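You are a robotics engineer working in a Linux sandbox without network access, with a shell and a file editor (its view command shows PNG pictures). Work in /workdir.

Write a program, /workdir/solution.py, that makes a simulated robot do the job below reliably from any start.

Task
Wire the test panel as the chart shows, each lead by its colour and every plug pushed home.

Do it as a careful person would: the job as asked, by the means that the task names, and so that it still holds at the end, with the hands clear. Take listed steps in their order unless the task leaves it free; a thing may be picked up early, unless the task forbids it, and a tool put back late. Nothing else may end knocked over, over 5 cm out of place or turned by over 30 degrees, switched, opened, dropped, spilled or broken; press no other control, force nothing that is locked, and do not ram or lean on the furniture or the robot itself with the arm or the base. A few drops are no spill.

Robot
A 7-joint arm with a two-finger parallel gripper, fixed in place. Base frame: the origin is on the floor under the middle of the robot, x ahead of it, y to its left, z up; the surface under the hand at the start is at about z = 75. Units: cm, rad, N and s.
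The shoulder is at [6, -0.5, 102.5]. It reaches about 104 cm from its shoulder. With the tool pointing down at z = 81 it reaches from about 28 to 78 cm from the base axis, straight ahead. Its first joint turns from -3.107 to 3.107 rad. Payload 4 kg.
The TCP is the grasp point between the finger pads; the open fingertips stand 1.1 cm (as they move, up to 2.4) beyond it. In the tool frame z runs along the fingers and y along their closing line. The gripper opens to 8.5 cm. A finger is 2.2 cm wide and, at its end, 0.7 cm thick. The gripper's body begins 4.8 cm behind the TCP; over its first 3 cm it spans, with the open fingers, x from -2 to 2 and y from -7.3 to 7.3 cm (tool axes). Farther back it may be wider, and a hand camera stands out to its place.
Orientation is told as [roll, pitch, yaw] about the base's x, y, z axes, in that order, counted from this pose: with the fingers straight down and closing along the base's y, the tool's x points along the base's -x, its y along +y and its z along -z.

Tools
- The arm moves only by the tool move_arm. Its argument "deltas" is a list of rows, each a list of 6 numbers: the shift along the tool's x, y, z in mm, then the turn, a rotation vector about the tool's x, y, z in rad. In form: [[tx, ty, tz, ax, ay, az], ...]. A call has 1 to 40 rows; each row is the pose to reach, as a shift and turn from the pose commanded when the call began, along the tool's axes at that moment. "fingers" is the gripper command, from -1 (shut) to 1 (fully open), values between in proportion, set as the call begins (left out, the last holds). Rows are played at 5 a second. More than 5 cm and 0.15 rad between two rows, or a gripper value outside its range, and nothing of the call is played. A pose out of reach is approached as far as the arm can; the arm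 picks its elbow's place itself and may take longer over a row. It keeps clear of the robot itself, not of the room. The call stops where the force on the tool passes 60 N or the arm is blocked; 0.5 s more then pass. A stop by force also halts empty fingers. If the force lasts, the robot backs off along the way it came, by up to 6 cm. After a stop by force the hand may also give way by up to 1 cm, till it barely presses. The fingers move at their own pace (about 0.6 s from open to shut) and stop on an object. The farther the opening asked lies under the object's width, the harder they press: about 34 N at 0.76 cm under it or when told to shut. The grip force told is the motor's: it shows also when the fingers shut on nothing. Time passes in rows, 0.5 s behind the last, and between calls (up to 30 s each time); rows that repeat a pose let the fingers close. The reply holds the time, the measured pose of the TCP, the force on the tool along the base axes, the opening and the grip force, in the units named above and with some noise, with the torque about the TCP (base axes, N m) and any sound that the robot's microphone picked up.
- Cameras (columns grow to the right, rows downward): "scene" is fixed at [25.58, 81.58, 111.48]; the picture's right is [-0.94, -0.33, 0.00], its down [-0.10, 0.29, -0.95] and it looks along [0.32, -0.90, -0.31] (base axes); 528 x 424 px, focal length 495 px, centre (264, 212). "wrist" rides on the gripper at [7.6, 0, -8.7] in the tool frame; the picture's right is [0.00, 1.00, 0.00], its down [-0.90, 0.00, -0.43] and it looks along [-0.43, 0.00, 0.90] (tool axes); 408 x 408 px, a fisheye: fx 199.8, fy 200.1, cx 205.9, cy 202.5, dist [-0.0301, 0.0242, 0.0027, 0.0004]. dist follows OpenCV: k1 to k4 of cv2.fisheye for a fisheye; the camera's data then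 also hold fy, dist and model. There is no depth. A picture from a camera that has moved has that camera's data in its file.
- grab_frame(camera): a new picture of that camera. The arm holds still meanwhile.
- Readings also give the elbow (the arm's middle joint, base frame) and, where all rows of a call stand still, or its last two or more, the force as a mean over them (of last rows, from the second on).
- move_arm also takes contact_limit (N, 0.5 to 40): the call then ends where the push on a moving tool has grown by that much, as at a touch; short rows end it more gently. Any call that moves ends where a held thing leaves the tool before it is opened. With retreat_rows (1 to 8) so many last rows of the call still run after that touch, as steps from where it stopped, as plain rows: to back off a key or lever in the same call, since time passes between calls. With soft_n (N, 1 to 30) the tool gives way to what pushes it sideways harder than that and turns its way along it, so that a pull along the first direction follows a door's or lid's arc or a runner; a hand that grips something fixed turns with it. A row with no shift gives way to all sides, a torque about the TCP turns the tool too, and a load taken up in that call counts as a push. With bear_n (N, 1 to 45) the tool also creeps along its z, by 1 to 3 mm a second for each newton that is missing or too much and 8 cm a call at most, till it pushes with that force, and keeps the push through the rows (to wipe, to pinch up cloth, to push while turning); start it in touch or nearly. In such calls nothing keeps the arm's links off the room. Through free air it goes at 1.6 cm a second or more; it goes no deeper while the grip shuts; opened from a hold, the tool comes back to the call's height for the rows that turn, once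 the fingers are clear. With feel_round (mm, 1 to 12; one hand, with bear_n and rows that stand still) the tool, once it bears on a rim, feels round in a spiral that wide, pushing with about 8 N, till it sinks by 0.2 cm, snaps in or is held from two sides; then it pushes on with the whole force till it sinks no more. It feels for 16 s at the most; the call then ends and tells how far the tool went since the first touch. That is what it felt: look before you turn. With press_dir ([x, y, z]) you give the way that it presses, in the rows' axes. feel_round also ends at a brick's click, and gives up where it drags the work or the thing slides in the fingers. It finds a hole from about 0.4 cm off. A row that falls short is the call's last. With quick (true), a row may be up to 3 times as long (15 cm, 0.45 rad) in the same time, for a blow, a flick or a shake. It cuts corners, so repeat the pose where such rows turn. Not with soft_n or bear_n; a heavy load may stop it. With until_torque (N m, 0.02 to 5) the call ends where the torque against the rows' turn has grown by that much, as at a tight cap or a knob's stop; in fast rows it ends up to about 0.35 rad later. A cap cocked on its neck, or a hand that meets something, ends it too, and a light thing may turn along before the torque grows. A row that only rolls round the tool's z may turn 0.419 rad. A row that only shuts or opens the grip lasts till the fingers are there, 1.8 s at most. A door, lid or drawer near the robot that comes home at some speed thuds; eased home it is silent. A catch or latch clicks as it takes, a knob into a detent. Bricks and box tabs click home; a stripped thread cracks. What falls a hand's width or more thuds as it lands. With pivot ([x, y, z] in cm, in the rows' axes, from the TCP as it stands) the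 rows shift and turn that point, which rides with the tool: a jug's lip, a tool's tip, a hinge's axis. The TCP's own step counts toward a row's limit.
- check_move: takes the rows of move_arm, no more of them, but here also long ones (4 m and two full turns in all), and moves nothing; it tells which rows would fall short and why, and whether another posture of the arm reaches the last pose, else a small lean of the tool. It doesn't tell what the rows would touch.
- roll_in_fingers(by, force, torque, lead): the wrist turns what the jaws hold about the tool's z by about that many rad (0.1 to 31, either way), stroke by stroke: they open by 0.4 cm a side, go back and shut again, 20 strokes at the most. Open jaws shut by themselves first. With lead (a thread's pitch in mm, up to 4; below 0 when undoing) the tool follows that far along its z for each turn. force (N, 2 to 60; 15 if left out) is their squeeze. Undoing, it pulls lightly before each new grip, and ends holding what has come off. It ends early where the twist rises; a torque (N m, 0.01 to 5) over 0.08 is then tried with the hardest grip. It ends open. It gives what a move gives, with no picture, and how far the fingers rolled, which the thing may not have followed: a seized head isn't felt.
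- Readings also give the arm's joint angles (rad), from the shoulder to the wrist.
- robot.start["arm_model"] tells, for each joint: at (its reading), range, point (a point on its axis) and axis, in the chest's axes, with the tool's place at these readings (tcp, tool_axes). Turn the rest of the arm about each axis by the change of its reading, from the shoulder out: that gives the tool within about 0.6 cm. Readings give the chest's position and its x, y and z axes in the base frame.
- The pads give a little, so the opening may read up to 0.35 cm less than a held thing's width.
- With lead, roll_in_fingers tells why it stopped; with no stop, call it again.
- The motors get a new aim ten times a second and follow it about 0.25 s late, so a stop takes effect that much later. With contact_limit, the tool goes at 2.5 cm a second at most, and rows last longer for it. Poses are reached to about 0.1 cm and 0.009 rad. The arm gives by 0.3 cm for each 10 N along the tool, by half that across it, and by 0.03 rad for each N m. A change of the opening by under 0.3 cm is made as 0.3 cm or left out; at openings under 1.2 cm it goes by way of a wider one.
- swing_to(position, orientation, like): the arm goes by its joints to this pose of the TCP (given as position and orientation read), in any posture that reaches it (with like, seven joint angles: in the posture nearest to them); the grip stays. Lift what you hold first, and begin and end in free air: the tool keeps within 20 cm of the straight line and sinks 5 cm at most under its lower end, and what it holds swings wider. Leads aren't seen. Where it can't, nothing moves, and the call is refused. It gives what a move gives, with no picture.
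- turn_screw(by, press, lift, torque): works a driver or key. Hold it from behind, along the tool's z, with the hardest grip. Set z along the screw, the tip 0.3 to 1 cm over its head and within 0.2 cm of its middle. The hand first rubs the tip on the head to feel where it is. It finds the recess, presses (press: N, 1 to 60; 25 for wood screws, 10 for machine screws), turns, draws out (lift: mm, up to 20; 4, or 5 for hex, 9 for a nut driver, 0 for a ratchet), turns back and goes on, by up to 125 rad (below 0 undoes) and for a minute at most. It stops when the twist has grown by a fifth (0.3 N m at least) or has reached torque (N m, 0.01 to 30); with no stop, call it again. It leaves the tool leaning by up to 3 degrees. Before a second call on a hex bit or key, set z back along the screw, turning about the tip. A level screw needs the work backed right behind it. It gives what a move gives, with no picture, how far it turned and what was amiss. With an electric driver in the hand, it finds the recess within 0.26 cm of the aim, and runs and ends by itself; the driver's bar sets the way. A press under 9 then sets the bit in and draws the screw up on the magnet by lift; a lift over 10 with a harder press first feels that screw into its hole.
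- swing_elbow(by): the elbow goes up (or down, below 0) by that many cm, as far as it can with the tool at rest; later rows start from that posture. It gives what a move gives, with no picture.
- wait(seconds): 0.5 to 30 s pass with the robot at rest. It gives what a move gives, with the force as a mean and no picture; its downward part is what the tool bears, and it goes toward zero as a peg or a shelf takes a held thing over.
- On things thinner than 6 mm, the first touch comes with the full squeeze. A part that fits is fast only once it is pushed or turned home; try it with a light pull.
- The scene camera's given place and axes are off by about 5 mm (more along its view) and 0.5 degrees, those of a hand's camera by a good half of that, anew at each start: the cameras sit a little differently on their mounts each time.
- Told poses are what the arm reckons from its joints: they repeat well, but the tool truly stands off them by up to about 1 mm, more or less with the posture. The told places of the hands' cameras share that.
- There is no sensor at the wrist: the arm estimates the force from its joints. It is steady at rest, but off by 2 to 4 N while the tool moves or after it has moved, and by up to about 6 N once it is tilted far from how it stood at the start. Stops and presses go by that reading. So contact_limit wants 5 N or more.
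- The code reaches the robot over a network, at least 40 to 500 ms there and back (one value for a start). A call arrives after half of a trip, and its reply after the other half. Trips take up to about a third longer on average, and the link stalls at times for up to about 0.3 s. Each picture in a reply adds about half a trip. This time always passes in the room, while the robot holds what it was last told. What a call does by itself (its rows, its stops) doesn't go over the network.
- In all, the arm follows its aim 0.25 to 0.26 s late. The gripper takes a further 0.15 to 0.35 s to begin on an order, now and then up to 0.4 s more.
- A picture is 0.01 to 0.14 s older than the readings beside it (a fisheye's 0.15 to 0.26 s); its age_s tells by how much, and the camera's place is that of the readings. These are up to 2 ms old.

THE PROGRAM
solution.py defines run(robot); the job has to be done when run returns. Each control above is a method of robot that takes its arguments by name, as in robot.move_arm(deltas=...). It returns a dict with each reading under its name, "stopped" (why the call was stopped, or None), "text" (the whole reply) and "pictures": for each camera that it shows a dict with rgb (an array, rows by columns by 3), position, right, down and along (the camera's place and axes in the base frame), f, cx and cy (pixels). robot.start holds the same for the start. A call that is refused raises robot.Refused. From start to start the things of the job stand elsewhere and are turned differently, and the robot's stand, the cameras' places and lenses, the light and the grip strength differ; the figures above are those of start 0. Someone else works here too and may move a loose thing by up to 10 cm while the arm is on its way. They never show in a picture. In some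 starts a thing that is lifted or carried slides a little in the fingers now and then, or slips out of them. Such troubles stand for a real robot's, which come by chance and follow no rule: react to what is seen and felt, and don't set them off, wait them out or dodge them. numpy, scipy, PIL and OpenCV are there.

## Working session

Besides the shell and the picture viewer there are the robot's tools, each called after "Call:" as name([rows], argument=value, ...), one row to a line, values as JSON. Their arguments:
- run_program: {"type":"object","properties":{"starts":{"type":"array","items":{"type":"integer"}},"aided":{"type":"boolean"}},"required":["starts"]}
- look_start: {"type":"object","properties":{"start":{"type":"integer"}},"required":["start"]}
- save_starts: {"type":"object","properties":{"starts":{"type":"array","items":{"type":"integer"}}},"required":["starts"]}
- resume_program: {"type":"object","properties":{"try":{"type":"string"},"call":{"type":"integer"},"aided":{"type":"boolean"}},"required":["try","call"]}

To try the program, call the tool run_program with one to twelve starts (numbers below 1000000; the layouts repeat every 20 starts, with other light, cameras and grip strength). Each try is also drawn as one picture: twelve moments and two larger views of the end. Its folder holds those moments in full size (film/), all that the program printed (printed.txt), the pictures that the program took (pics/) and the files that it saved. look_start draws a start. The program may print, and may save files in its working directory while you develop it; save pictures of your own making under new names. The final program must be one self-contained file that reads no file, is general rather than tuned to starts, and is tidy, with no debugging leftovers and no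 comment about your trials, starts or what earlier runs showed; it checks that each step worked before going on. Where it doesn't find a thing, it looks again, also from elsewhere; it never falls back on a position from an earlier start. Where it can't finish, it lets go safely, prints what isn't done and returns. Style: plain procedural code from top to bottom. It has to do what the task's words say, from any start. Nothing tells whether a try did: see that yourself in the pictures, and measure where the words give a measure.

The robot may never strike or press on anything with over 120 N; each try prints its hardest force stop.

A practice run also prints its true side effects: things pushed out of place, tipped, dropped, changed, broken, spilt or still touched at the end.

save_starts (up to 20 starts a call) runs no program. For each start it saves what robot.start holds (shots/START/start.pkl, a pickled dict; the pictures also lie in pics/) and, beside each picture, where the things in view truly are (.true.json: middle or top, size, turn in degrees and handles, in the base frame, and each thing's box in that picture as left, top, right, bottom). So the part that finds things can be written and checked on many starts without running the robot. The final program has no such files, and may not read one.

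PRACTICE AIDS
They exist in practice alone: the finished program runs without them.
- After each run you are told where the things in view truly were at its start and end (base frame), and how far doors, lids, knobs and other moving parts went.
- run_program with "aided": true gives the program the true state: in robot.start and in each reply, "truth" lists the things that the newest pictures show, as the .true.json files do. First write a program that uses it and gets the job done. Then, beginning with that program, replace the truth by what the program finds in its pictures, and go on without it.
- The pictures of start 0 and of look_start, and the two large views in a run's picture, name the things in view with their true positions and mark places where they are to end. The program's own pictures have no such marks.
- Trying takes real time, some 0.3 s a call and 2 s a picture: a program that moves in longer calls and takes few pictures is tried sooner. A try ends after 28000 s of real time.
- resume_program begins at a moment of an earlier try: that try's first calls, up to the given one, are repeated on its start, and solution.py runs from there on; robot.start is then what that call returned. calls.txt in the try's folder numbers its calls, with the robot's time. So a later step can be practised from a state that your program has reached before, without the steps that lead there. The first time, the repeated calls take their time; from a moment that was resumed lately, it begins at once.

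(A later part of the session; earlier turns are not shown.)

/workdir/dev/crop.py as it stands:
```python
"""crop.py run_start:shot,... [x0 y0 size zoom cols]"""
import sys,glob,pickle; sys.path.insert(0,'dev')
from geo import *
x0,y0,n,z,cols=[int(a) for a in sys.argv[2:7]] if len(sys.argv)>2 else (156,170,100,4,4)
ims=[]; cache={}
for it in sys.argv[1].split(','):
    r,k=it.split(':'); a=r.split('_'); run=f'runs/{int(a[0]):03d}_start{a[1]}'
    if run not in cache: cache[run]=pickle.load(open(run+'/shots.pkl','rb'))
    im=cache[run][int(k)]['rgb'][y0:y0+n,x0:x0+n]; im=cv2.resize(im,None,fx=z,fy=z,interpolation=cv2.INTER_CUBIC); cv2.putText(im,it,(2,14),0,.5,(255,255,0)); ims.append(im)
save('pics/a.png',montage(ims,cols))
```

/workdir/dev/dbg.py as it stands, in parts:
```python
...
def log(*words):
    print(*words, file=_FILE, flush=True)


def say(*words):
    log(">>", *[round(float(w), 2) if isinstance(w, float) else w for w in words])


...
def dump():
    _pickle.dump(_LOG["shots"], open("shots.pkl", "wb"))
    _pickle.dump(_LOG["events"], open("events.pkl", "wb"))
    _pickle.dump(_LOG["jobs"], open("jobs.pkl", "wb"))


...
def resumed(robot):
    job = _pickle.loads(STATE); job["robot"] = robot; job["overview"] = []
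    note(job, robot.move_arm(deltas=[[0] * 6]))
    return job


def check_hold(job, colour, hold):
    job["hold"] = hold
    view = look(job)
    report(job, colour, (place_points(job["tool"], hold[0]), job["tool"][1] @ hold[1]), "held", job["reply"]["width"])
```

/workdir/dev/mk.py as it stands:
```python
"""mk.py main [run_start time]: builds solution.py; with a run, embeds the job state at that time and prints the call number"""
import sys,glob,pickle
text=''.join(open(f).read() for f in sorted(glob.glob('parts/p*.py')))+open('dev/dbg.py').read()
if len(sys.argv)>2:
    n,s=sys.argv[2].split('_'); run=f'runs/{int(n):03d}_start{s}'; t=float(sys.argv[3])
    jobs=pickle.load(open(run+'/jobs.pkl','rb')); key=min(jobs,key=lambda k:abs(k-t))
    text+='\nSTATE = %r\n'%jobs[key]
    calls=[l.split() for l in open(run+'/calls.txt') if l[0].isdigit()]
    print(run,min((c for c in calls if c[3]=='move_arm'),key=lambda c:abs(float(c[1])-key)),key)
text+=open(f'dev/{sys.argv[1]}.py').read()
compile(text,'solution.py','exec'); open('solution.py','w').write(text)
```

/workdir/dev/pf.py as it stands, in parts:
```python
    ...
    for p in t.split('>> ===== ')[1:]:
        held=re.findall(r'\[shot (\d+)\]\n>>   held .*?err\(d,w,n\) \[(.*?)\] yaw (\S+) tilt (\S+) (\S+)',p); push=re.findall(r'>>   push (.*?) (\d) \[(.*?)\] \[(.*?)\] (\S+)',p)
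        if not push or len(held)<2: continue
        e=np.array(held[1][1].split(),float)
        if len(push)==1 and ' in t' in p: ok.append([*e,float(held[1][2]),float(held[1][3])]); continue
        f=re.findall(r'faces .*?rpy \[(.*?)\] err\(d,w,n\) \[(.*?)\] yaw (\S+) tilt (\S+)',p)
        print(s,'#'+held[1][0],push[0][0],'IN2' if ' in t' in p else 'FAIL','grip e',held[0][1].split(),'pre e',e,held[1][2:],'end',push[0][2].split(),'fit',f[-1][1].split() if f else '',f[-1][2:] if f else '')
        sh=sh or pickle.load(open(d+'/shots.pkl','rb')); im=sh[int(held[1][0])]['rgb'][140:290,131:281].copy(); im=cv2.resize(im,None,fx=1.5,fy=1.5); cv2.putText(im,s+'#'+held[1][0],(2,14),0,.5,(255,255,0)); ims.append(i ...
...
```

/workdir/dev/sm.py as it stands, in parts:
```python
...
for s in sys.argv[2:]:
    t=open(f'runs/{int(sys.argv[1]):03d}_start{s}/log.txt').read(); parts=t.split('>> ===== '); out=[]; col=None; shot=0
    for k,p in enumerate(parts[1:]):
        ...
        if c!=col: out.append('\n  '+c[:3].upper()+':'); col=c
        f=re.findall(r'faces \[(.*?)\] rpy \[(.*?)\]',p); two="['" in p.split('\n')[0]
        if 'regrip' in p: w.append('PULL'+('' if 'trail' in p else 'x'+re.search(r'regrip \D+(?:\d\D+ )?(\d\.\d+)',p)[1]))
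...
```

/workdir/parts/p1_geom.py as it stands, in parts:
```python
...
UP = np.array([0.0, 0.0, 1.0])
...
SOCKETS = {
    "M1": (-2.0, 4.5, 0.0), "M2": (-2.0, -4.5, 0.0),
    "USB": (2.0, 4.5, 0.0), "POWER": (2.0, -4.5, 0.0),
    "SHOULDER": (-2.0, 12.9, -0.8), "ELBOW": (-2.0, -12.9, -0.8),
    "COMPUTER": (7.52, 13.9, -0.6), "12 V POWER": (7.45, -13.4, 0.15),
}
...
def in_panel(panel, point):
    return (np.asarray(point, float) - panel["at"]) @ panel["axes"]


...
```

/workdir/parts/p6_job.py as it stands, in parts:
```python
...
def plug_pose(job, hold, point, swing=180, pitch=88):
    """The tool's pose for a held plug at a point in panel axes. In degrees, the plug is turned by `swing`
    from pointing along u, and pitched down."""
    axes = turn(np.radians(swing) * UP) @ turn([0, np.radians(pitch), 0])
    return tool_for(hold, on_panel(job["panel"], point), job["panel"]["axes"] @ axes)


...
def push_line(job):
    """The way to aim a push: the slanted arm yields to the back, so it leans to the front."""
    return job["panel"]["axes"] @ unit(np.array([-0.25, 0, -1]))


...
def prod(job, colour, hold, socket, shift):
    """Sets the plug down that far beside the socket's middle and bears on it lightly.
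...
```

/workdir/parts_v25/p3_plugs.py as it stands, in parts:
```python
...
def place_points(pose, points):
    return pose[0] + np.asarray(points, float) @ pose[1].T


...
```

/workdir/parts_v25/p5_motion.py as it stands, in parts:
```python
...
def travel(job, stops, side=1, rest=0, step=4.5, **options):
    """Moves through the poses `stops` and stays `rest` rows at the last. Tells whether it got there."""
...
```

Call:
run_program(starts=[6,7,9,12,15,1,0,3], aided=true)

```text
start 6: the program ran to its end; ended at 1142 s after 516 calls; force stops 0; side effects: none; picture: runs/033_start6/film.png
truly, at the start (base frame, cm): blue lead middle [15.7, -37.0, 75.4]; blue plug middle [29.3, -31.1, 75.6], turned -66.0 degrees; blue plug middle [2.2, -43.2, 75.6], turned -66.0 degrees; yellow lead middle [40.7, -45.9, 75.4]; yellow plug middle [55.5, -45.6, 75.6], turned -89.0 degrees; yellow plug middle [25.9, -46.1, 75.6], turned -89.0 degrees; white lead middle [2.7, -50.8, 75.3]; white plug middle [17.3, -52.4, 75.4], turned -96.0 degrees; white plug middle [-11.9, -49.4, 75.4], turned -96.0 degrees; red lead middle [37.4, -40.7, 75.3]; red plug middle [52.1, -41.0, 75.5], turned -91.0 degrees; red plug middle [22.8, -40.3, 75.5], turned -91.0 degrees
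truly, at the end (base frame, cm): blue lead middle [35.1, -62.0, 83.4]; blue plug middle [39.7, -59.6, 79.8], turned 179.0 degrees; blue plug middle [31.3, -59.6, 80.7], turned 179.0 degrees; yellow lead middle [16.0, -62.3, 83.6]; yellow plug middle [22.3, -59.5, 80.7], turned 180.0 degrees; yellow plug middle [13.9, -59.6, 79.8], turned 180.0 degrees; white lead middle [34.4, -67.1, 83.5]; white plug middle [40.7, -69.2, 80.3], turned 179.0 degrees; white plug middle [31.2, -63.6, 80.9], turned 178.0 degrees; red lead middle [19.5, -69.2, 84.9]; red plug middle [13.3, -69.0, 80.8], turned 90.0 degrees; red plug middle [22.3, -63.6, 80.8], turned 180.0 degrees; wiring chart middle [30.5, -84.4, 88.3], turned 178.0 degrees
missing [] {'snap'}

start 7: the program ran to its end; ended at 730 s after 297 calls; force stops 0; side effects: none; picture: runs/033_start7/film.png
truly, at the start (base frame, cm): blue lead middle [40.1, -2.2, 75.4]; blue plug middle [43.7, 12.2, 75.6], turned -14.0 degrees; blue plug middle [36.7, -16.6, 75.6], turned -14.0 degrees; yellow lead middle [51.6, 18.2, 75.4]; yellow plug middle [52.0, 33.1, 75.6], turned -2.0 degrees; yellow plug middle [51.1, 3.4, 75.6], turned -2.0 degrees; white lead middle [57.2, -6.5, 75.3]; white plug middle [55.5, 8.1, 75.4], turned 7.0 degrees; white plug middle [59.0, -21.0, 75.4], turned 7.0 degrees; red lead middle [58.1, 32.7, 75.3]; red plug middle [57.5, 47.3, 75.5], turned 2.0 degrees; red plug middle [58.5, 18.0, 75.5], turned 2.0 degrees
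truly, at the end (base frame, cm): blue lead middle [67.4, 20.2, 84.1]; blue plug middle [64.6, 16.3, 80.6], turned 90.0 degrees; blue plug middle [64.5, 24.7, 79.9], turned 89.0 degrees; yellow lead middle [65.4, 0.4, 83.4]; yellow plug middle [64.6, 7.2, 80.6], turned -90.0 degrees; yellow plug middle [64.6, -1.2, 79.9], turned -90.0 degrees; white lead middle [73.9, 19.0, 84.7]; white plug middle [68.6, 16.2, 80.9], turned 89.0 degrees; white plug middle [74.1, 25.7, 80.2], turned 89.0 degrees; red lead middle [71.8, 4.2, 83.6]; red plug middle [68.6, 7.2, 80.8], turned 90.0 degrees; red plug middle [74.0, -1.7, 80.8], turned 90.0 degrees; wiring chart middle [88.9, 3.0, 88.3], turned -93.0 degrees
missing [] {'snap'}

start 9: the program ran to its end; ended at 734 s after 343 calls; force stops 0; side effects: none; picture: runs/033_start9/film.png
truly, at the start (base frame, cm): blue lead middle [39.3, 1.8, 75.4]; blue plug middle [43.3, 16.1, 75.6], turned -15.0 degrees; blue plug middle [35.5, -12.5, 75.6], turned -15.0 degrees; yellow lead middle [47.6, 27.7, 75.4]; yellow plug middle [46.0, 42.4, 75.6], turned 6.0 degrees; yellow plug middle [49.3, 13.0, 75.6], turned 9.0 degrees; white lead middle [45.7, 6.5, 75.3]; white plug middle [49.9, 20.5, 75.4], turned -16.0 degrees; white plug middle [41.7, -7.6, 75.4], turned -16.0 degrees; red lead middle [55.6, 37.5, 75.3]; red plug middle [54.7, 52.2, 75.5], turned 3.0 degrees; red plug middle [56.4, 22.9, 75.5], turned 3.0 degrees
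truly, at the end (base frame, cm): blue lead middle [67.3, 25.6, 84.6]; blue plug middle [64.6, 21.3, 80.7], turned 90.0 degrees; blue plug middle [64.6, 29.7, 79.9], turned 89.0 degrees; yellow lead middle [67.6, 8.7, 86.9]; yellow plug middle [64.6, 3.9, 79.8], turned 90.0 degrees; yellow plug middle [64.7, 12.3, 80.7], turned -90.0 degrees; white lead middle [72.1, 24.4, 83.4]; white plug middle [74.1, 30.7, 80.3], turned -91.0 degrees; white plug middle [68.6, 21.3, 80.9], turned -90.0 degrees; red lead middle [72.0, 9.4, 83.7]; red plug middle [68.7, 12.3, 80.9], turned 90.0 degrees; red plug middle [74.0, 3.4, 80.8], turned 90.0 degrees; wiring chart middle [88.4, 25.8, 88.3], turned -91.0 degrees
missing [] {'snap'}

start 12: the program ran to its end; ended at 1036 s after 500 calls; force stops 0; side effects: none; picture: runs/033_start12/film.png
truly, at the start (base frame, cm): blue lead middle [46.5, -6.2, 75.4]; blue plug middle [49.2, 8.4, 75.6], turned -10.0 degrees; blue plug middle [44.0, -20.8, 75.6], turned -10.0 degrees; yellow lead middle [45.3, 33.0, 75.4]; yellow plug middle [42.0, 47.5, 75.6], turned 13.0 degrees; yellow plug middle [48.6, 18.6, 75.6], turned 13.0 degrees; white lead middle [52.6, -5.3, 75.3]; white plug middle [52.7, 9.3, 75.4], turned 0.0 degrees; white plug middle [52.6, -20.0, 75.4], turned 0.0 degrees; red lead middle [53.2, 33.1, 75.3]; red plug middle [53.4, 47.8, 75.5], turned -1.0 degrees; red plug middle [52.8, 18.4, 75.5], turned -1.0 degrees; output flange middle [52.3, 64.3, 77.6], turned -80.0 degrees
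truly, at the end (base frame, cm): blue lead middle [67.4, 25.7, 84.7]; blue plug middle [64.6, 21.3, 80.7], turned 90.0 degrees; blue plug middle [64.6, 29.7, 79.9], turned 90.0 degrees; yellow lead middle [68.0, 6.4, 83.7]; yellow plug middle [64.6, 12.3, 80.6], turned -91.0 degrees; yellow plug middle [64.6, 3.9, 79.9], turned -90.0 degrees; white lead middle [72.3, 24.7, 83.4]; white plug middle [74.1, 30.7, 80.3], turned -90.0 degrees; white plug middle [68.6, 21.3, 80.9], turned -91.0 degrees; red lead middle [74.4, 9.7, 85.5]; red plug middle [74.1, 3.4, 80.8], turned 180.0 degrees; red plug middle [68.6, 12.3, 80.8], turned -91.0 degrees; wiring chart middle [89.9, 14.8, 88.3], turned -92.0 degrees
missing [] {'snap'}

start 15: the program ran to its end; ended at 659 s after 307 calls; force stops 0; side effects: none; picture: runs/033_start15/film.png
truly, at the start (base frame, cm): blue lead middle [57.5, -19.8, 75.4]; blue plug middle [57.2, -4.9, 75.6], turned 2.0 degrees; blue plug middle [58.1, -34.6, 75.6], turned 2.0 degrees; yellow lead middle [54.4, 26.7, 75.4]; yellow plug middle [54.6, 41.5, 75.6], turned -1.0 degrees; yellow plug middle [54.2, 11.9, 75.6], turned -1.0 degrees; white lead middle [60.1, -8.4, 75.3]; white plug middle [61.3, 6.2, 75.4], turned -5.0 degrees; white plug middle [59.6, -23.1, 75.4], turned 0.0 degrees; red lead middle [51.6, 19.0, 75.3]; red plug middle [51.5, 33.7, 75.5], turned 0.0 degrees; red plug middle [51.6, 4.3, 75.5], turned 0.0 degrees
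truly, at the end (base frame, cm): blue lead middle [72.2, 15.7, 84.8]; blue plug middle [69.6, 11.3, 80.7], turned 90.0 degrees; blue plug middle [69.5, 19.7, 79.9], turned 90.0 degrees; yellow lead middle [72.3, -1.3, 87.0]; yellow plug middle [69.6, -6.1, 79.8], turned 90.0 degrees; yellow plug middle [69.6, 2.3, 80.7], turned -89.0 degrees; white lead middle [76.9, 14.3, 83.5]; white plug middle [79.1, 20.7, 80.3], turned -90.0 degrees; white plug middle [73.6, 11.3, 80.8], turned -91.0 degrees; red lead middle [76.9, -0.6, 83.7]; red plug middle [73.6, 2.3, 80.8], turned 90.0 degrees; red plug middle [79.1, -6.6, 80.8], turned 89.0 degrees; wiring chart middle [94.9, 10.6, 88.3], turned -91.0 degrees
missing [] {'snap'}

start 1: the program ran to its end; ended at 1410 s after 598 calls; force stops 0; side effects: none; picture: runs/033_start1/film.png
truly, at the start (base frame, cm): blue lead middle [43.1, 6.0, 75.4]; blue plug middle [48.4, 19.8, 75.6], turned -21.0 degrees; blue plug middle [37.5, -7.8, 75.6], turned -25.0 degrees; yellow lead middle [52.9, 35.2, 75.4]; yellow plug middle [47.7, 49.2, 75.6], turned 20.0 degrees; yellow plug middle [57.9, 21.3, 75.6], turned 20.0 degrees; white lead middle [61.8, 8.7, 75.3]; white plug middle [62.6, 23.3, 75.4], turned -3.0 degrees; white plug middle [61.2, -5.9, 75.4], turned -3.0 degrees; red lead middle [51.8, 26.6, 75.3]; red plug middle [53.4, 41.2, 75.5], turned -6.0 degrees; red plug middle [50.1, 12.0, 75.5], turned -9.0 degrees
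truly, at the end (base frame, cm): blue lead middle [72.3, 25.6, 84.4]; blue plug middle [69.6, 21.3, 80.7], turned 89.0 degrees; blue plug middle [69.6, 29.7, 79.8], turned 89.0 degrees; yellow lead middle [72.4, 6.2, 83.1]; yellow plug middle [69.6, 12.3, 80.7], turned -90.0 degrees; yellow plug middle [69.6, 3.9, 79.9], turned -90.0 degrees; white lead middle [75.0, 23.5, 83.6]; white plug middle [79.1, 30.7, 80.3], turned 89.0 degrees; white plug middle [73.6, 21.3, 80.8], turned -90.0 degrees; red lead middle [79.2, 9.6, 86.1]; red plug middle [79.1, 3.4, 80.8], turned 179.0 degrees; red plug middle [73.6, 12.3, 80.8], turned -91.0 degrees; wiring chart middle [94.3, 17.7, 88.3], turned -89.0 degrees
missing [] {'snap'}

start 0: the program ran to its end; ended at 646 s after 314 calls; force stops 0; side effects: none; picture: runs/033_start0/film.png
truly, at the start (base frame, cm): blue lead middle [50.6, -17.6, 75.4]; blue plug middle [51.8, -2.8, 75.6], turned -4.0 degrees; blue plug middle [49.6, -32.4, 75.6], turned -4.0 degrees; yellow lead middle [45.6, 18.5, 75.5]; yellow plug middle [48.7, 32.9, 75.6], turned -8.0 degrees; yellow plug middle [40.8, 4.4, 75.6], turned -21.0 degrees; white lead middle [49.9, -3.6, 75.3]; white plug middle [53.3, 10.7, 75.4], turned -13.0 degrees; white plug middle [46.8, -17.9, 75.4], turned -13.0 degrees; red lead middle [43.5, 20.3, 75.3]; red plug middle [41.7, 34.9, 75.5], turned 6.0 degrees; red plug middle [46.0, 5.9, 75.5], turned 13.0 degrees
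truly, at the end (base frame, cm): blue lead middle [67.3, 15.5, 84.4]; blue plug middle [64.6, 19.7, 79.9], turned -91.0 degrees; blue plug middle [64.6, 11.2, 80.7], turned -90.0 degrees; yellow lead middle [67.4, -4.1, 83.9]; yellow plug middle [64.6, 2.3, 80.7], turned -90.0 degrees; yellow plug middle [64.6, -6.1, 79.9], turned -90.0 degrees; white lead middle [72.0, 14.3, 83.4]; white plug middle [74.1, 20.7, 80.3], turned -90.0 degrees; white plug middle [68.6, 11.3, 80.9], turned -91.0 degrees; red lead middle [74.3, -0.2, 85.1]; red plug middle [74.0, -6.6, 80.8], turned -180.0 degrees; red plug middle [68.6, 2.3, 80.8], turned -90.0 degrees; wiring chart middle [89.0, 3.1, 88.3], turned -89.0 degrees
missing [] {'snap'}

start 3: the program ran to its end; ended at 707 s after 301 calls; force stops 0; side effects: none; picture: runs/033_start3/film.png
truly, at the start (base frame, cm): blue lead middle [5.8, -37.8, 75.4]; blue plug middle [19.6, -32.4, 75.6], turned -68.0 degrees; blue plug middle [-8.0, -43.4, 75.6], turned -68.0 degrees; yellow lead middle [42.7, -39.3, 75.4]; yellow plug middle [56.9, -34.8, 75.6], turned -73.0 degrees; yellow plug middle [28.5, -43.6, 75.6], turned -73.0 degrees; white lead middle [-1.5, -47.3, 75.3]; white plug middle [13.2, -47.4, 75.4], turned -90.0 degrees; white plug middle [-16.1, -47.4, 75.4], turned -90.0 degrees; red lead middle [42.2, -51.3, 75.3]; red plug middle [56.7, -53.7, 75.5], turned -100.0 degrees; red plug middle [27.7, -48.6, 75.5], turned -100.0 degrees
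truly, at the end (base frame, cm): blue lead middle [30.7, -62.4, 84.8]; blue plug middle [34.7, -59.6, 79.8], turned 180.0 degrees; blue plug middle [26.3, -59.6, 80.7], turned 179.0 degrees; yellow lead middle [13.8, -62.2, 87.0]; yellow plug middle [8.8, -59.6, 79.8], turned 0.0 degrees; yellow plug middle [17.3, -59.5, 80.7], turned 179.0 degrees; white lead middle [29.2, -66.7, 83.6]; white plug middle [26.2, -63.6, 80.8], turned -1.0 degrees; white plug middle [35.7, -69.1, 80.2], turned 0.0 degrees; red lead middle [14.7, -66.6, 83.8]; red plug middle [17.2, -63.6, 80.8], turned 0.0 degrees; red plug middle [8.3, -69.1, 80.8], turned 0.0 degrees; wiring chart middle [25.5, -85.0, 88.3], turned 180.0 degrees
missing [] {'snap'}
```

```bash
cd /workdir; cp -r parts parts_v33; python3 dev/sm.py 33 6 7 9 12 15 1 0 3; grep -ah ">>   rim" runs/033_*/log.txt | awk '{print $3}' | sort -n | tr '\n' ' '; echo; grep -ah "doubtful" runs/033_*/log.txt | sort | uniq -c
```

```text
6 
  WHI: #5a T30/7-IN; #14b (-15,8)r-5p19h165-IN3; 
  RED: #21a T30/8.4-IN; #30b (-15,-1)r66p16h159-IN4; 
  BLU: #37a T26/6-IN; #46b (-16,8)r-4p10h177-FAIL30; #54b (-20,7)r1p4h183-FAIL9!!!!!!; #62b (-21,6)r1p19h195-IN2; 
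  YEL: #69a T20/9.5-IN; #77b (-15,-7)r90p6h146-noplan; #80b PULL-T20/15-IN; #83b (-15,-5)r1p6h157-IN2;
7 
  WHI: #5a T30/7-IN; #16b (-13,9)r-1p12h172-IN2; 
  RED: #23a T30/8.4-IN; #31b (-15,2)r-3p14h171-IN; 
  BLU: #38a T26/6-IN2!!; #47b (-16,7)r-10p13h181-IN2; 
  YEL: #54a T20/9.5-IN; #63b (-14,-7)r30p8h145-d4-IN2;
9 
  WHI: #5a T30/7-IN2; #14b (-14,7)r-1p24h164-IN2; 
  RED: #21a T30/8.4-IN2!; #29b (-14,1)r-1p20h170-IN; 
  BLU: #36a T26/6-IN; #45b (-16,8)r-14p13h171-IN3!; 
  YEL: #52a T20/9.5-IN; #61b (-12,-8)r91p3h181-noplan; #64b PULL-T20/15-IN; #67b (-15,-1)r44p13h166-d4-IN6!!!!;
12 
  WHI: #5a T30/7-T30/-3.5-FAIL60!!; #18a T24/9-IN; #27b (-13,12)r-8p16h161-IN; 
  RED: #34a T30/8.4-IN; #42b (-14,-2)r-1p14h161-IN; 
  BLU: #50a T26/6-IN; #59b (-16,9)r-7p12h172-IN; 
  YEL: #66a T20/9.5-IN; #74b (-15,-8)r1p1h178-IN;
15 
  WHI: #5a d3-T30/7-IN2; #14b (-14,8)r-2p25h167-IN2; 
  RED: #21a T30/8.4-IN; #30b (-14,1)r-1p21h169-IN; 
  BLU: #37a T26/6-IN; #45b (-17,9)r-2p3h179-d2-IN; 
  YEL: #52a T20/9.5-IN; #61b (-12,-7)r91p4h181-noplan; #64b PULL-T20/15-IN; #67b (-13,1)r38p21h158-d4-IN;
1 
  WHI: #5a d4-T30/7-T30/-3.5-FAIL60!!; #18a d2-T24/9-IN; #27b (-14,9)r19p5h136-d3-badgrip1.84; #31b (-14,9)r51p4h130-noplan; #35b PULL-T27/4-IN; #38b (-15,3)r25p10h154-noplan; #41b PULL-T25/-2-IN7; #44b (-15,-1)r-1p10h160-IN; 
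  RED: #51a T30/8.4-IN; #60b (-14,-1)r-1p13h154-IN; 
  BLU: #67a T26/6-IN; #76b (-17,7)r-13p13h182-IN; 
  YEL: #83a T20/9.5-IN; #91b (-17,-9)r0p11h169-IN;
0 
  WHI: #5a T30/7-IN; #14b (-14,7)r-1p24h164-IN3; 
  RED: #21a T30/8.4-IN; #30b (-13,0)r-1p13h155-IN; 
  BLU: #37a T26/6-IN; #46b (-17,8)r-14p13h174-IN2; 
  YEL: #53a T20/9.5-IN; #62b (-14,-7)r89p7h137-noplan; #65b PULL-T20/15-IN; #68b (-13,-4)r-1p8h150-IN;
3 
  WHI: #5a T30/7-IN2; #14b (-14,7)r-9p22h170-IN; 
  RED: #21a T30/8.4-IN; #29b (-11,3)r0p23h148-IN; 
  BLU: #36a T26/6-IN; #45b (-16,10)r-1p10h169-IN; 
  YEL: #52a T20/9.5-IN; #61b (-12,-7)r91p3h182-noplan; #64b PULL-T20/15-IN; #67b (-14,-1)r16p18h167-IN;
-1.16 -0.33 -0.14 -0.13 -0.13 -0.12 -0.09 -0.08 -0.04 -0.04 -0.01 -0.01 -0.01 0.01 0.03 0.04 0.04 0.05 0.06 0.07 0.08 0.08 0.09 0.09 0.09 0.09 0.1 0.1 0.11 0.12 0.13 0.13 0.14 0.14 0.14 0.14 0.14 0.15 0.15 0.16 0.16 0.16 0.16 0.17 0.17 0.18 0.18 0.18 0.18 0.18 0.19 0.19 0.2 0.2 0.2 0.21 0.21 0.21 0.21 0.22 0.23 0.23 0.24 0.28 0.28 0.28 0.29 0.31 0.33 0.37 0.38 0.46 0.47 0.51 0.53 0.6 0.6 
      8 >>   doubtful set() {'snap'}
```

View /workdir/runs/033_start0/film.png

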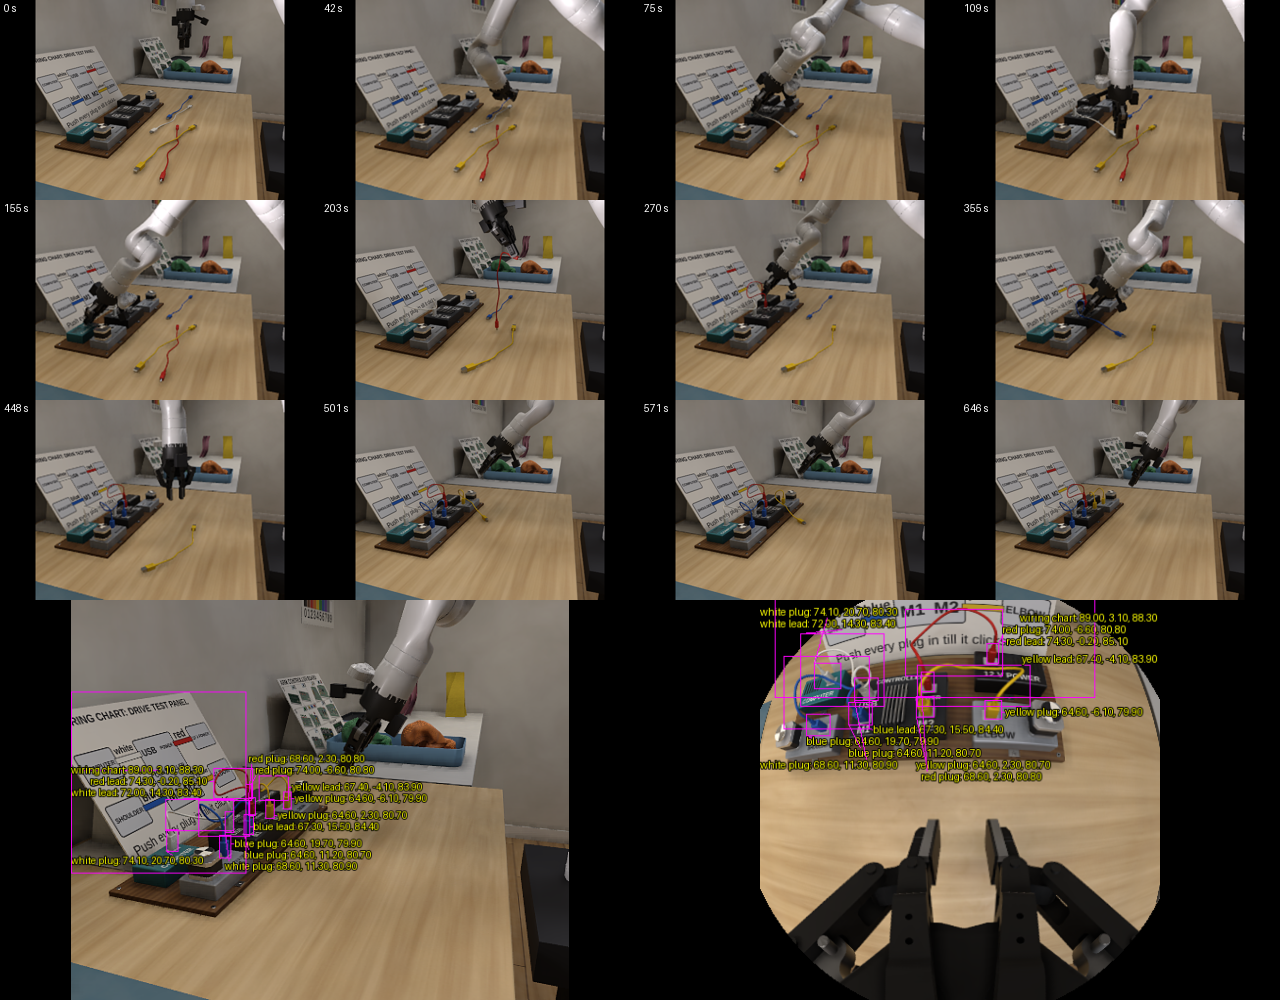

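```bash
cd /workdir && cat > dev/pr.py <<'EOF'
"""pr.py RUN starts: searches that were not done within 3 prods or needed several pushes"""
import sys,re
for s in sys.argv[2:]:
    t=open(f'runs/{int(sys.argv[1]):03d}_start{s}/log.txt').read()
    for m in re.finditer(r'\[shot (\d+)\]\n>>   held [^\n]*?err\(d,w,n\) (\[.*?\] yaw \S+ tilt \S+)[^\n]*\n((?:(?!>> \[|>> ==).*\n)*)',t):
        b=m[3]; rim=re.search(r'rim (\S+)',b)
        if not rim: continue
        ev=re.findall(r'>>   (prod|push) (.*)',b); n=sum(e[0]=='prod' for e in ev); k=len(ev)-n
        if n<=3 and k==1: continue
        out=[]
        for a,x in ev[:14]:
            v=[float(q) for q in re.findall(r'\[(.*?)\]',x)[-1].split()]
            out.append(('(%.1f,%.1f)%.2f'%tuple(v)) if a=='prod' else 'P%.2f%s'%(v[2],'+' if 'snap' in x else ''))
        print(s,'#'+m[1],re.sub(' +',' ',m[2]),'rim',rim[1],'n',n,' '.join(out))
EOF
python3 dev/pr.py 33 6 7 9 12 15 1 0 3
```

```text
6 #36 [ 0.15 -0.09 -0.21] yaw -89.6 tilt 0.9 rim -0.12 n 4 (-0.1,-0.0)-0.13 (0.3,-0.1)-0.16 (-0.1,0.1)-0.13 (0.2,-0.1)-0.58 P-0.17+
6 #52 [-0.48 -0.08 -0.27] yaw -4.8 tilt -38.0 rim 0.14 n 30 (-0.0,-0.0)0.13 (0.1,-0.1)0.13 (-0.3,-0.0)0.14 (-0.0,0.2)0.13 (-0.1,-0.2)0.12 (0.1,0.1)0.16 (-0.2,0.1)0.11 (0.2,-0.1)0.12 (-0.2,-0.1)0.12 (0.3,0.2)0.15 (-0.0,-0.2)0.12 (0.3,0.0)0.13 (-0.5,0.1)0.11 (-0.3,-0.2)0.12
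6 #60 [ 0.09 -0.12 0. ] yaw 0.1 tilt 1.1 rim 0.08 n 9 (0.1,-0.1)-0.68 P0.41 P0.42 (-0.1,0.0)-0.00 (0.1,-0.0)0.03 (-0.3,-0.0)0.07 (-0.1,0.2)0.06 (0.1,-0.1)-0.69 P0.41 P0.44 (0.2,0.1)0.05 (0.1,-0.1)-0.64 P0.43 P0.42
7 #46 [ 0.01 -0.02 0.11] yaw -0.0 tilt -0.3 rim 0.46 n 2 (-0.1,-0.3)0.14 P1.34 P1.31 (0.0,-0.0)-0.68 P-0.01+
9 #28 [-0.12 0. -0.05] yaw 0.5 tilt -9.1 rim 0.16 n 2 (-0.1,-0.1)0.18 (0.3,-0.0)-0.15 P0.62 P0.15+
9 #51 [-0.08 0.02 -0.17] yaw 0.2 tilt -5.0 rim 0.14 n 3 (-0.1,-0.1)0.14 (0.0,0.0)0.13 (0.3,-0.0)-0.50 P0.31 P0.03+
9 #73 [ 0.1 -0.03 -0.09] yaw 2.0 tilt -0.1 rim 0.04 n 6 (0.1,0.1)-0.22 (0.0,0.0)-0.61 P0.46 P0.36 (0.0,-0.0)-0.74 P0.36 P0.36 (-0.2,0.1)0.09 (-0.2,-0.1)0.05 (0.3,-0.0)-0.59 P-0.00+
12 #13 [-0.11 -0.04 -0.02] yaw 0.3 tilt -6.0 rim 0.47 n 30 (0.1,0.5)0.12 P0.96 P0.74 (0.2,-0.1)0.02 (-0.0,-0.1)0.06 (0.2,-0.1)0.05 (0.2,-0.4)0.07 (0.1,0.6)-0.13 (-0.1,0.4)0.08 (0.2,-0.0)0.06 (-0.0,0.6)-0.11 (-0.1,-0.2)0.06 (-0.1,0.4)-0.28 (0.0,-0.2)-0.20
12 #16 [ 0.22 0.03 -0.11] yaw 0.0 tilt -24.8 rim -0.33 n 30 (-0.2,0.0)-0.34 (-0.1,0.0)-0.32 (-0.0,0.1)-0.35 (-0.1,-0.1)-0.35 (0.1,0.0)-0.34 (0.1,0.0)-0.36 (-0.1,-0.1)-0.34 (-0.1,0.2)-0.34 (-0.5,-0.0)-0.35 (0.1,-0.1)-0.37 (0.1,0.1)-0.37 (-0.4,0.2)-0.39 (0.2,-0.1)-0.38 (-0.4,-0.1)-0.40
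1 #13 [-0.34 -0.08 0.05] yaw -0.2 tilt -9.0 rim 0.38 n 30 (0.2,-0.1)0.33 (0.1,0.1)0.31 (-0.1,0.1)0.23 (0.0,-0.2)0.16 (-0.2,-0.0)0.04 P0.47 P-0.35 (-0.2,0.2)-1.31 (-0.3,0.2)-1.30 (-0.0,0.1)-1.33 (-0.6,-0.1)-1.31 (-0.2,0.1)-1.31 (-0.6,-0.1)-1.34 (-0.0,-0.1)-1.31
1 #16 [ 0.13 0.06 -0.18] yaw 0.1 tilt -61.0 rim -1.16 n 30 (-0.4,-0.0)-1.14 (-0.2,0.0)-1.14 (-0.3,0.0)-1.15 (-0.2,0.0)-1.14 (-0.3,0.1)-1.15 (-0.4,-0.1)-1.16 (-0.2,0.1)-1.15 (-0.2,0.1)-1.16 (-0.2,-0.1)-1.16 (-0.1,0.1)-1.15 (-0.4,-0.1)-1.16 (-0.1,-0.1)-1.17 (-0.2,0.2)-1.17 (-0.0,0.1)-1.14
1 #43 [-1.02 -0.02 -0.4 ] yaw 1.0 tilt -5.1 rim 0.6 n 7 (0.0,0.0)0.41 (0.3,0.0)0.49 (-0.1,-0.0)0.51 (0.3,-0.1)0.48 (0.2,-0.0)0.41 (-0.2,0.1)0.59 (0.2,0.0)0.19 P0.79+
```

```bash
cd /workdir && awk '/\[shot 60\]/,/\[shot 61\]/' runs/033_start6/log.txt | cut -c1-200 | sed 's/stopped in row/st/; s/: the force on the tool.*//' | head -24;  awk '/\[shot 73\]/,/\[scene 74\]/' runs/033_start9/log.txt | cut -c1-200 | sed 's/stopped in row/st/; s/: the force on the tool.*//' | sed -n '8,20p'; python3 dev/crop.py 33_6:52,33_6:60,33_6:61,33_9:73,33_7:46,33_12:13,33_1:13,33_1:43 106 110 200 2 4
```

```text
>> [shot 60]
>>   held [-2.  12.9  2.8] rpy  err(d,w,n) [ 0.09 -0.12  0.  ] yaw 0.1 tilt 1.1 1.48
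   t715.8 [-3.33 13.24  4.  ] [-0.   -0.81 -1.56] F [-0.4, 4.2, 3.7] w 1.48 q [-0.64  0.85  0.28  1.7   1.54  0.34  0.91] el 130.1  
   t717.2 [-3.34 13.24  3.56] [-0.   -0.81 -1.56] F [0.2, 4.2, 4.4] w 1.48 q [-0.64  0.86  0.28  1.7   1.56  0.34  0.88] el 129.81  
   t720.3 [-3.35 13.2   3.25] [-0.   -0.81 -1.57] F [-0.1, 2.4, 4.2] w 1.48 q [-0.63  0.87  0.29  1.7   1.58  0.34  0.85] el 129.49  st 11
>>   rim 0.08
   t722.1 [-3.92 12.87  3.9 ] [ 0.01 -0.8  -1.57] F [0.6, 3.3, 3.4] w 1.48 q [-0.63  0.84  0.28  1.72  1.56  0.33  0.87] el 130.41  
   t723.6 [-3.95 12.96  3.66] [-0.   -0.8  -1.56] F [-0.1, 3.4, 3.1] w 1.48 q [-0.63  0.85  0.29  1.72  1.57  0.33  0.87] el 130.21  
   t727.8 [-3.81 12.8   2.47] [ 0.   -0.82 -1.57] F [-0.2, 2.9, 5.0] w 1.48 q [-0.61  0.88  0.3   1.73  1.71  0.34  0.7 ] el 129.12  st 17
>>   prod [-0.02  0.  ] [ 0.12 -0.1  -0.68]
   t731.0 [-3.89 12.8   2.3 ] [ 0.02 -0.85 -1.58] F [0.2, 2.7, 5.0] w 1.48 q [-0.61  0.89  0.28  1.75  1.83  0.39  0.56] el 128.8  st 12
>>   push SHOULDER 0 24 [ 0.12 -0.09  0.41] set()
   t734.6 [-3.98 12.8   2.22] [ 0.03 -0.89 -1.6 ] F [-0.7, 5.5, 7.4] w 1.52 q [-0.62  0.9   0.26  1.78  1.93  0.46  0.45] el 128.51  st 14
>>   push SHOULDER 0 32 [ 0.14 -0.08  0.42] set()
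   t736.9 [-3.31 13.27  3.9 ] [ 0.01 -0.8  -1.57] F [-1.3, 2.9, 2.7] w 1.48 q [-0.64  0.85  0.27  1.7   1.54  0.34  0.91] el 130.1  
   t738.3 [-3.3  13.18  3.62] [-0.01 -0.81 -1.56] F [-1.4, 2.6, 3.1] w 1.48 q [-0.64  0.86  0.27  1.7   1.54  0.35  0.9 ] el 129.8  
   t741.2 [-3.44 13.2   3.23] [-0.   -0.81 -1.57] F [0.0, 3.3, 5.4] w 1.48 q [-0.63  0.87  0.28  1.7   1.58  0.35  0.85] el 129.5  st 11
   t743.1 [-3.95 12.87  3.9 ] [-0.   -0.8  -1.56] F [1.1, 2.2, 2.9] w 1.48 q [-0.64  0.84  0.28  1.72  1.57  0.33  0.88] el 130.39  
   t744.5 [-4.   12.93  3.63] [ 0.   -0.8  -1.57] F [0.1, 3.4, 2.6] w 1.48 q [-0.63  0.85  0.28  1.72  1.58  0.34  0.85] el 130.19  
   t747.6 [-3.99 12.91  3.16] [ 0.   -0.81 -1.57] F [-0.4, 1.5, 4.0] w 1.48 q [-0.62  0.86  0.3   1.73  1.63  0.34  0.78] el 129.71  st 12
>>   prod [-0.1  0. ] [-0.08  0.01 -0.  ]
   t749.1 [-3.74 13.01  3.93] [-0.   -0.79 -1.56] F [0.9, 3.7, 3.5] w 1.48 q [-0.64  0.84  0.27  1.71  1.52  0.34  0.92] el 130.39  
   t750.5 [-3.76 13.01  3.57] [-0.   -0.8  -1.57] F [0.6, 3.2, 4.2] w 1.48 q [-0.63  0.85  0.28  1.71  1.55  0.34  0.88] el 130.0  
   t753.9 [-3.79 12.91  3.19] [ 0.   -0.81 -1.58] F [-0.6, 4.3, 4.4] w 1.48 q [-0.62  0.87  0.3   1.72  1.61  0.34  0.8 ] el 129.6  st 12
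   t654.3 [-4.08 -4.49  4.49] [-0.01 -0.94  0.  ] F [2.2, 3.1, 1.8] w 1.5 q [-0.14  0.93 -0.74  2.21  2.46  1.09  0.67] el 128.09  
   t657.7 [-3.99 -4.43  3.76] [-0.   -0.95  0.  ] F [3.8, 2.0, 2.3] w 1.5 q [-0.13  0.96 -0.72  2.21  2.5   1.13  0.65] el 127.01  st 14
>>   prod [-0.02  0.  ] [ 0.15  0.05 -0.22]
   t659.1 [-4.42 -4.54  4.76] [-0.01 -0.92  0.01] F [1.6, 2.2, 0.8] w 1.5 q [-0.15  0.91 -0.74  2.21  2.45  1.06  0.68] el 128.8  
   t660.4 [-4.19 -4.46  4.42] [ 0.   -0.94  0.  ] F [0.1, 2.2, 3.0] w 1.5 q [-0.14  0.93 -0.73  2.21  2.48  1.1   0.66] el 127.99  
   t664.2 [-4.11 -4.47  3.36] [ 0.01 -0.96 -0.01] F [4.9, 4.4, 2.5] w 1.5 q [-0.13  0.97 -0.71  2.22  2.53  1.14  0.62] el 126.59  st 16
>>   prod [-0.1  0. ] [ 0.04  0.04 -0.61]
   t667.2 [-4.18 -4.45  3.18] [-0.01 -0.98  0.01] F [2.9, 1.9, 2.7] w 1.5 q [-0.12  0.99 -0.7   2.23  2.55  1.19  0.61] el 126.01  st 12
>>   push M2 1 24 [0.03 0.04 0.46] set()
   t670.5 [-4.26 -4.42  2.98] [-0.02 -1.02  0.01] F [-0.5, 1.7, 3.7] w 1.5 q [-0.09  1.02 -0.67  2.25  2.59  1.28  0.56] el 124.79  st 13
>>   push M2 1 32 [0.07 0.05 0.36] set()
   t672.6 [-3.56 -4.1   4.67] [ 0.   -0.94  0.  ] F [1.9, 1.2, 1.4] w 1.5 q [-0.12  0.91 -0.71  2.19  2.47  1.06  0.66] el 128.48  
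   t673.8 [-3.52 -4.28  4.46] [ 0.   -0.94  0.  ] F [2.0, 2.0, 2.2] w 1.5 q [-0.13  0.92 -0.7   2.19  2.48  1.07  0.65] el 128.29  
```

View /workdir/pics/a.png

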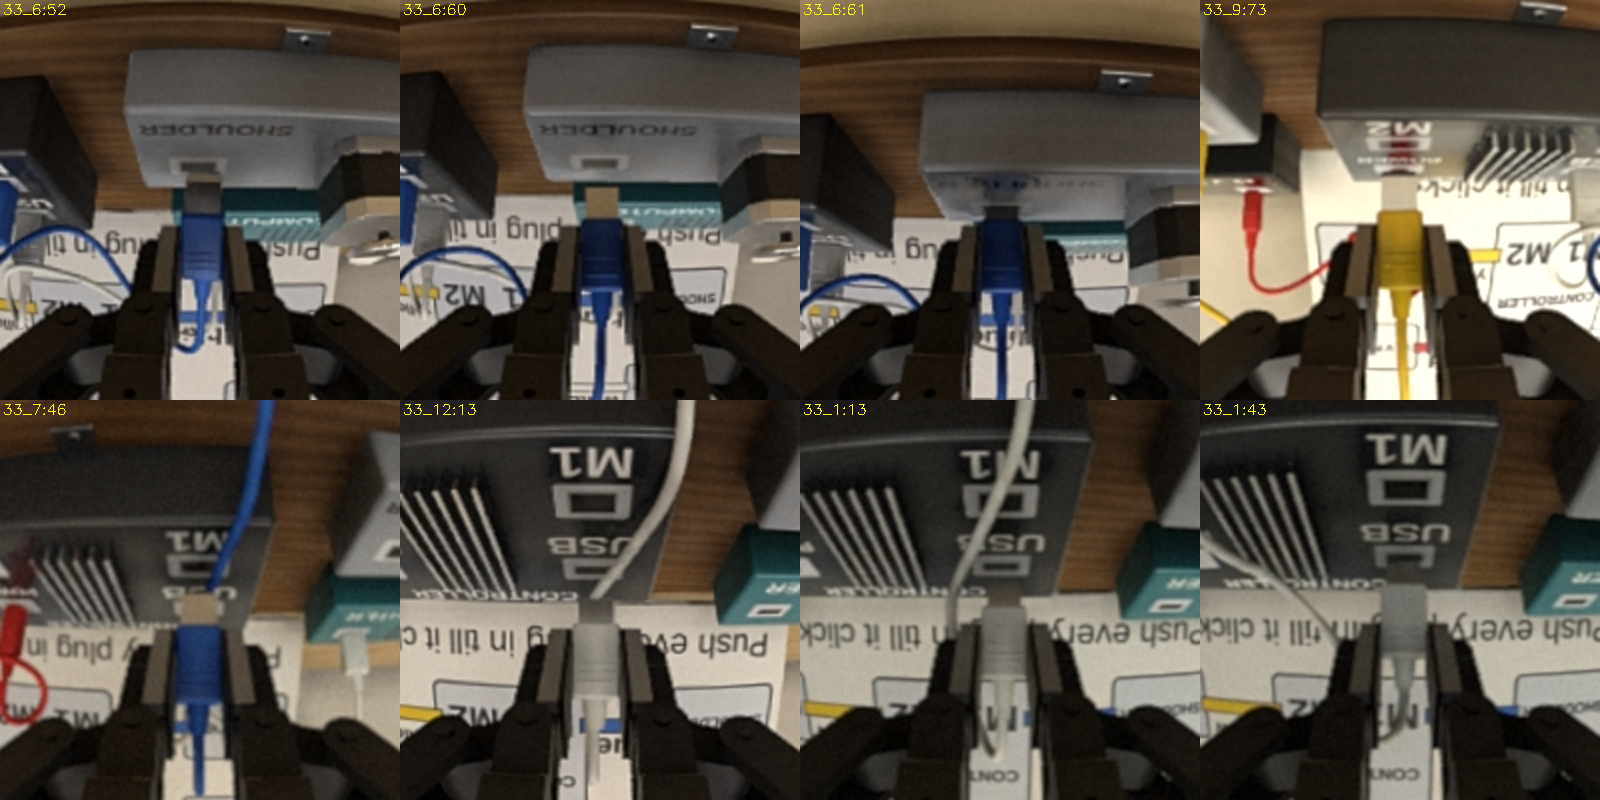

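```bash
cd /workdir && cat > dev/m_a.py <<'EOF'


def run(robot):
    job = resumed(robot)
    hold = job["hold"]; socket = "SHOULDER" if job["colour"] == "blue" else "M2"; place = np.array(SOCKETS[socket])

    def offset():
        return in_panel(job["panel"], place_points(job["tool"], hold[0])) - place
    for lean, back in ((-0.25, 0), (-0.4, 0), (-0.1, 0), (-0.25, 2), (-0.1, 2), (-0.25, 4), (-0.4, 2)):
        job["heard"].clear()
        tip = prod(job, job["colour"], hold, socket, [0.1, -0.07] if socket != "M2" else [0.02, 0.03])
        o = offset() + place
        travel(job, [plug_pose(job, hold, o), plug_pose(job, hold, o + [3 * lean, 0, -3], 180, 88 - 3 * back)], step=0.25, contact_limit=24)
        say(lean, back, tip, offset(), np.round(job["reply"]["contact_force"] @ job["panel"]["axes"]), job["reply"]["orientation"], job["heard"], str(job["reply"]["stopped"])[11:18])
        point, axes = job["tool"]
        if "snap" in job["heard"]:
            travel(job, [(point - 2.0 * push_line(job), axes)], step=0.25, contact_limit=35)
        travel(job, [(point + (1.8 - offset()[2]) * UP, axes)], step=0.5)
        check_hold(job, job["colour"], hold)
    dump()
EOF
python3 dev/mk.py m_a 33_9 660.4; python3 dev/mk.py m_a 33_6 723.6; awk '/===== white 0/,/trail/' runs/033_start1/log.txt | cut -c1-230 | tail -22
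```

```text
runs/033_start9 ['310', '660.4', 's', 'move_arm'] 660.4
runs/033_start6 ['335', '723.6', 's', 'move_arm'] 723.6
   t40.2 [-11.86 -22.69   5.01] [ 0.   -0.4   3.14] F [0.1, 1.9, 0.9] w 3.03 q [ 0.01  1.05  0.28  0.88 -0.17  1.63  0.2 ] el 123.17  
>> [shot 9]
>>   faces [-10.4 -22.7  -4.1] rpy [  1.   3. -92.] err(d,w,n) [-0.01  0.   -0.1 ] yaw 0.6 tilt -3.3 [(2.5, 0, 0.92), (3.2, 38, 0.94), (3.8, 88, 0.97), (3.6, -36, 0.87)]
>>   plans [3.6, 3.6, 3.8]
>>   plan 3.55 open 3.6 slant 50 up 1.0 stretch 50.12
   t48.0 [-11.02 -21.17   1.02] [-0.    0.87  1.93] F [-1.3, -1.3, -0.4] w 3.64 q [ 0.94  1.19  1.02  1.71 -0.07  0.54 -1.54] el 117.6  
>> [shot 10]
>>   confirm 0.99 0.14 [-0.03 -0.04  0.6 ]
   t49.7 [-10.91 -21.16  -1.07] [-0.    0.87  1.93] F [-0.6, -0.5, -0.2] w 3.64 q [ 0.94  1.23  1.    1.7  -0.09  0.52 -1.55] el 116.01  
   t51.6 [-10.91 -21.07  -1.91] [-0.    0.87  1.93] F [0.8, -2.0, -0.5] w 3.64 q [ 0.94  1.25  0.99  1.7  -0.1   0.52 -1.56] el 115.3  
   t53.2 [-10.91 -21.07  -1.9 ] [-0.    0.87  1.93] F [0.8, -2.1, -0.5] w 3.23 q [ 0.94  1.25  0.99  1.7  -0.1   0.52 -1.56] el 115.3  
   t54.3 [-10.91 -21.07  -1.9 ] [-0.    0.87  1.93] F [0.9, -2.0, -0.5] w 2.86 q [ 0.94  1.25  0.99  1.7  -0.1   0.52 -1.56] el 115.3  
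   t55.4 [-10.91 -21.07  -1.9 ] [-0.    0.87  1.93] F [0.9, -2.1, -0.5] w 2.45 q [ 0.94  1.25  0.99  1.7  -0.1   0.52 -1.56] el 115.3  
   t57.0 [-10.91 -21.07  -1.9 ] [-0.    0.87  1.93] F [0.7, -1.3, -0.6] w 2.04 q [ 0.94  1.25  0.99  1.7  -0.1   0.52 -1.56] el 115.3  
   t59.1 [-10.91 -21.06  -1.87] [-0.    0.88  1.93] F [0.8, -2.6, 1.3] w 1.63 q [ 0.94  1.25  0.99  1.7  -0.1   0.52 -1.56] el 115.3  
>>   gripped 1.63 short [-0.07  0.06  0.12]
   t60.6 [-11.01 -21.14   3.  ] [0.   0.87 1.93] F [1.3, -0.6, -3.0] w 1.6 q [ 0.95  1.15  1.03  1.7  -0.06  0.58 -1.51] el 119.21  
>> [shot 11]
>>   held [-10.4 -22.7   0.9] rpy [ -0.   0. -70.] err(d,w,n) [-0.27  0.03 -0.03] yaw 2.2 tilt -8.3 1.6
   t66.9 [-19.6   14.34  23.98] [ 0.    0.   -1.71] F [-1.5, -0.4, -0.1] w 1.6 q [ 0.54  0.62 -0.12  1.03  0.07  1.49  0.79] el 136.8  
   t71.8 [-25.87  11.11  25.01] [ 0.    0.45 -0.14] F [1.3, 1.8, 0.2] w 1.63 q [ 0.23  0.78 -0.57  0.89  0.05  1.86  2.29] el 132.5  
>>   trail (30, 7, 4.4, 0, 172)
```

Call:
resume_program(try="runs/033_start6", call=335, aided=true)

```text
start 6: the program ran to its end; ended at 821 s after 49 calls; force stops 0; side effects: blue drive lead a is still touched; picture: runs/034_start6/film.png
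truly, at the start (base frame, cm): blue lead middle [15.7, -37.0, 75.4]; blue plug middle [29.3, -31.1, 75.6], turned -66.0 degrees; blue plug middle [2.2, -43.2, 75.6], turned -66.0 degrees; yellow lead middle [40.7, -45.9, 75.4]; yellow plug middle [55.5, -45.6, 75.6], turned -89.0 degrees; yellow plug middle [25.9, -46.1, 75.6], turned -89.0 degrees; white lead middle [2.7, -50.8, 75.3]; white plug middle [17.3, -52.4, 75.4], turned -96.0 degrees; white plug middle [-11.9, -49.4, 75.4], turned -96.0 degrees; red lead middle [37.4, -40.7, 75.3]; red plug middle [52.1, -41.0, 75.5], turned -91.0 degrees; red plug middle [22.8, -40.3, 75.5], turned -91.0 degrees
truly, at the end (base frame, cm): blue lead middle [35.1, -61.9, 84.4]; blue plug middle [39.6, -59.8, 81.1], turned 180.0 degrees; blue plug middle [31.3, -59.6, 80.7], turned 179.0 degrees; yellow lead middle [40.6, -46.7, 75.4]; yellow plug middle [55.5, -45.6, 75.6], turned -89.0 degrees; yellow plug middle [26.0, -48.9, 75.6], turned -79.0 degrees; white lead middle [34.5, -67.1, 83.4]; white plug middle [40.7, -69.2, 80.3], turned 179.0 degrees; white plug middle [31.2, -63.6, 80.9], turned 178.0 degrees; red lead middle [19.5, -69.2, 84.9]; red plug middle [13.3, -69.0, 80.8], turned 90.0 degrees; red plug middle [22.3, -63.6, 80.8], turned 180.0 degrees; wiring chart middle [30.5, -84.4, 88.3], turned 178.0 degrees; hub cap middle [71.3, -63.3, 75.8], turned 0.0 degrees; output lever middle [82.1, -63.0, 75.6], turned -96.0 degrees
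```

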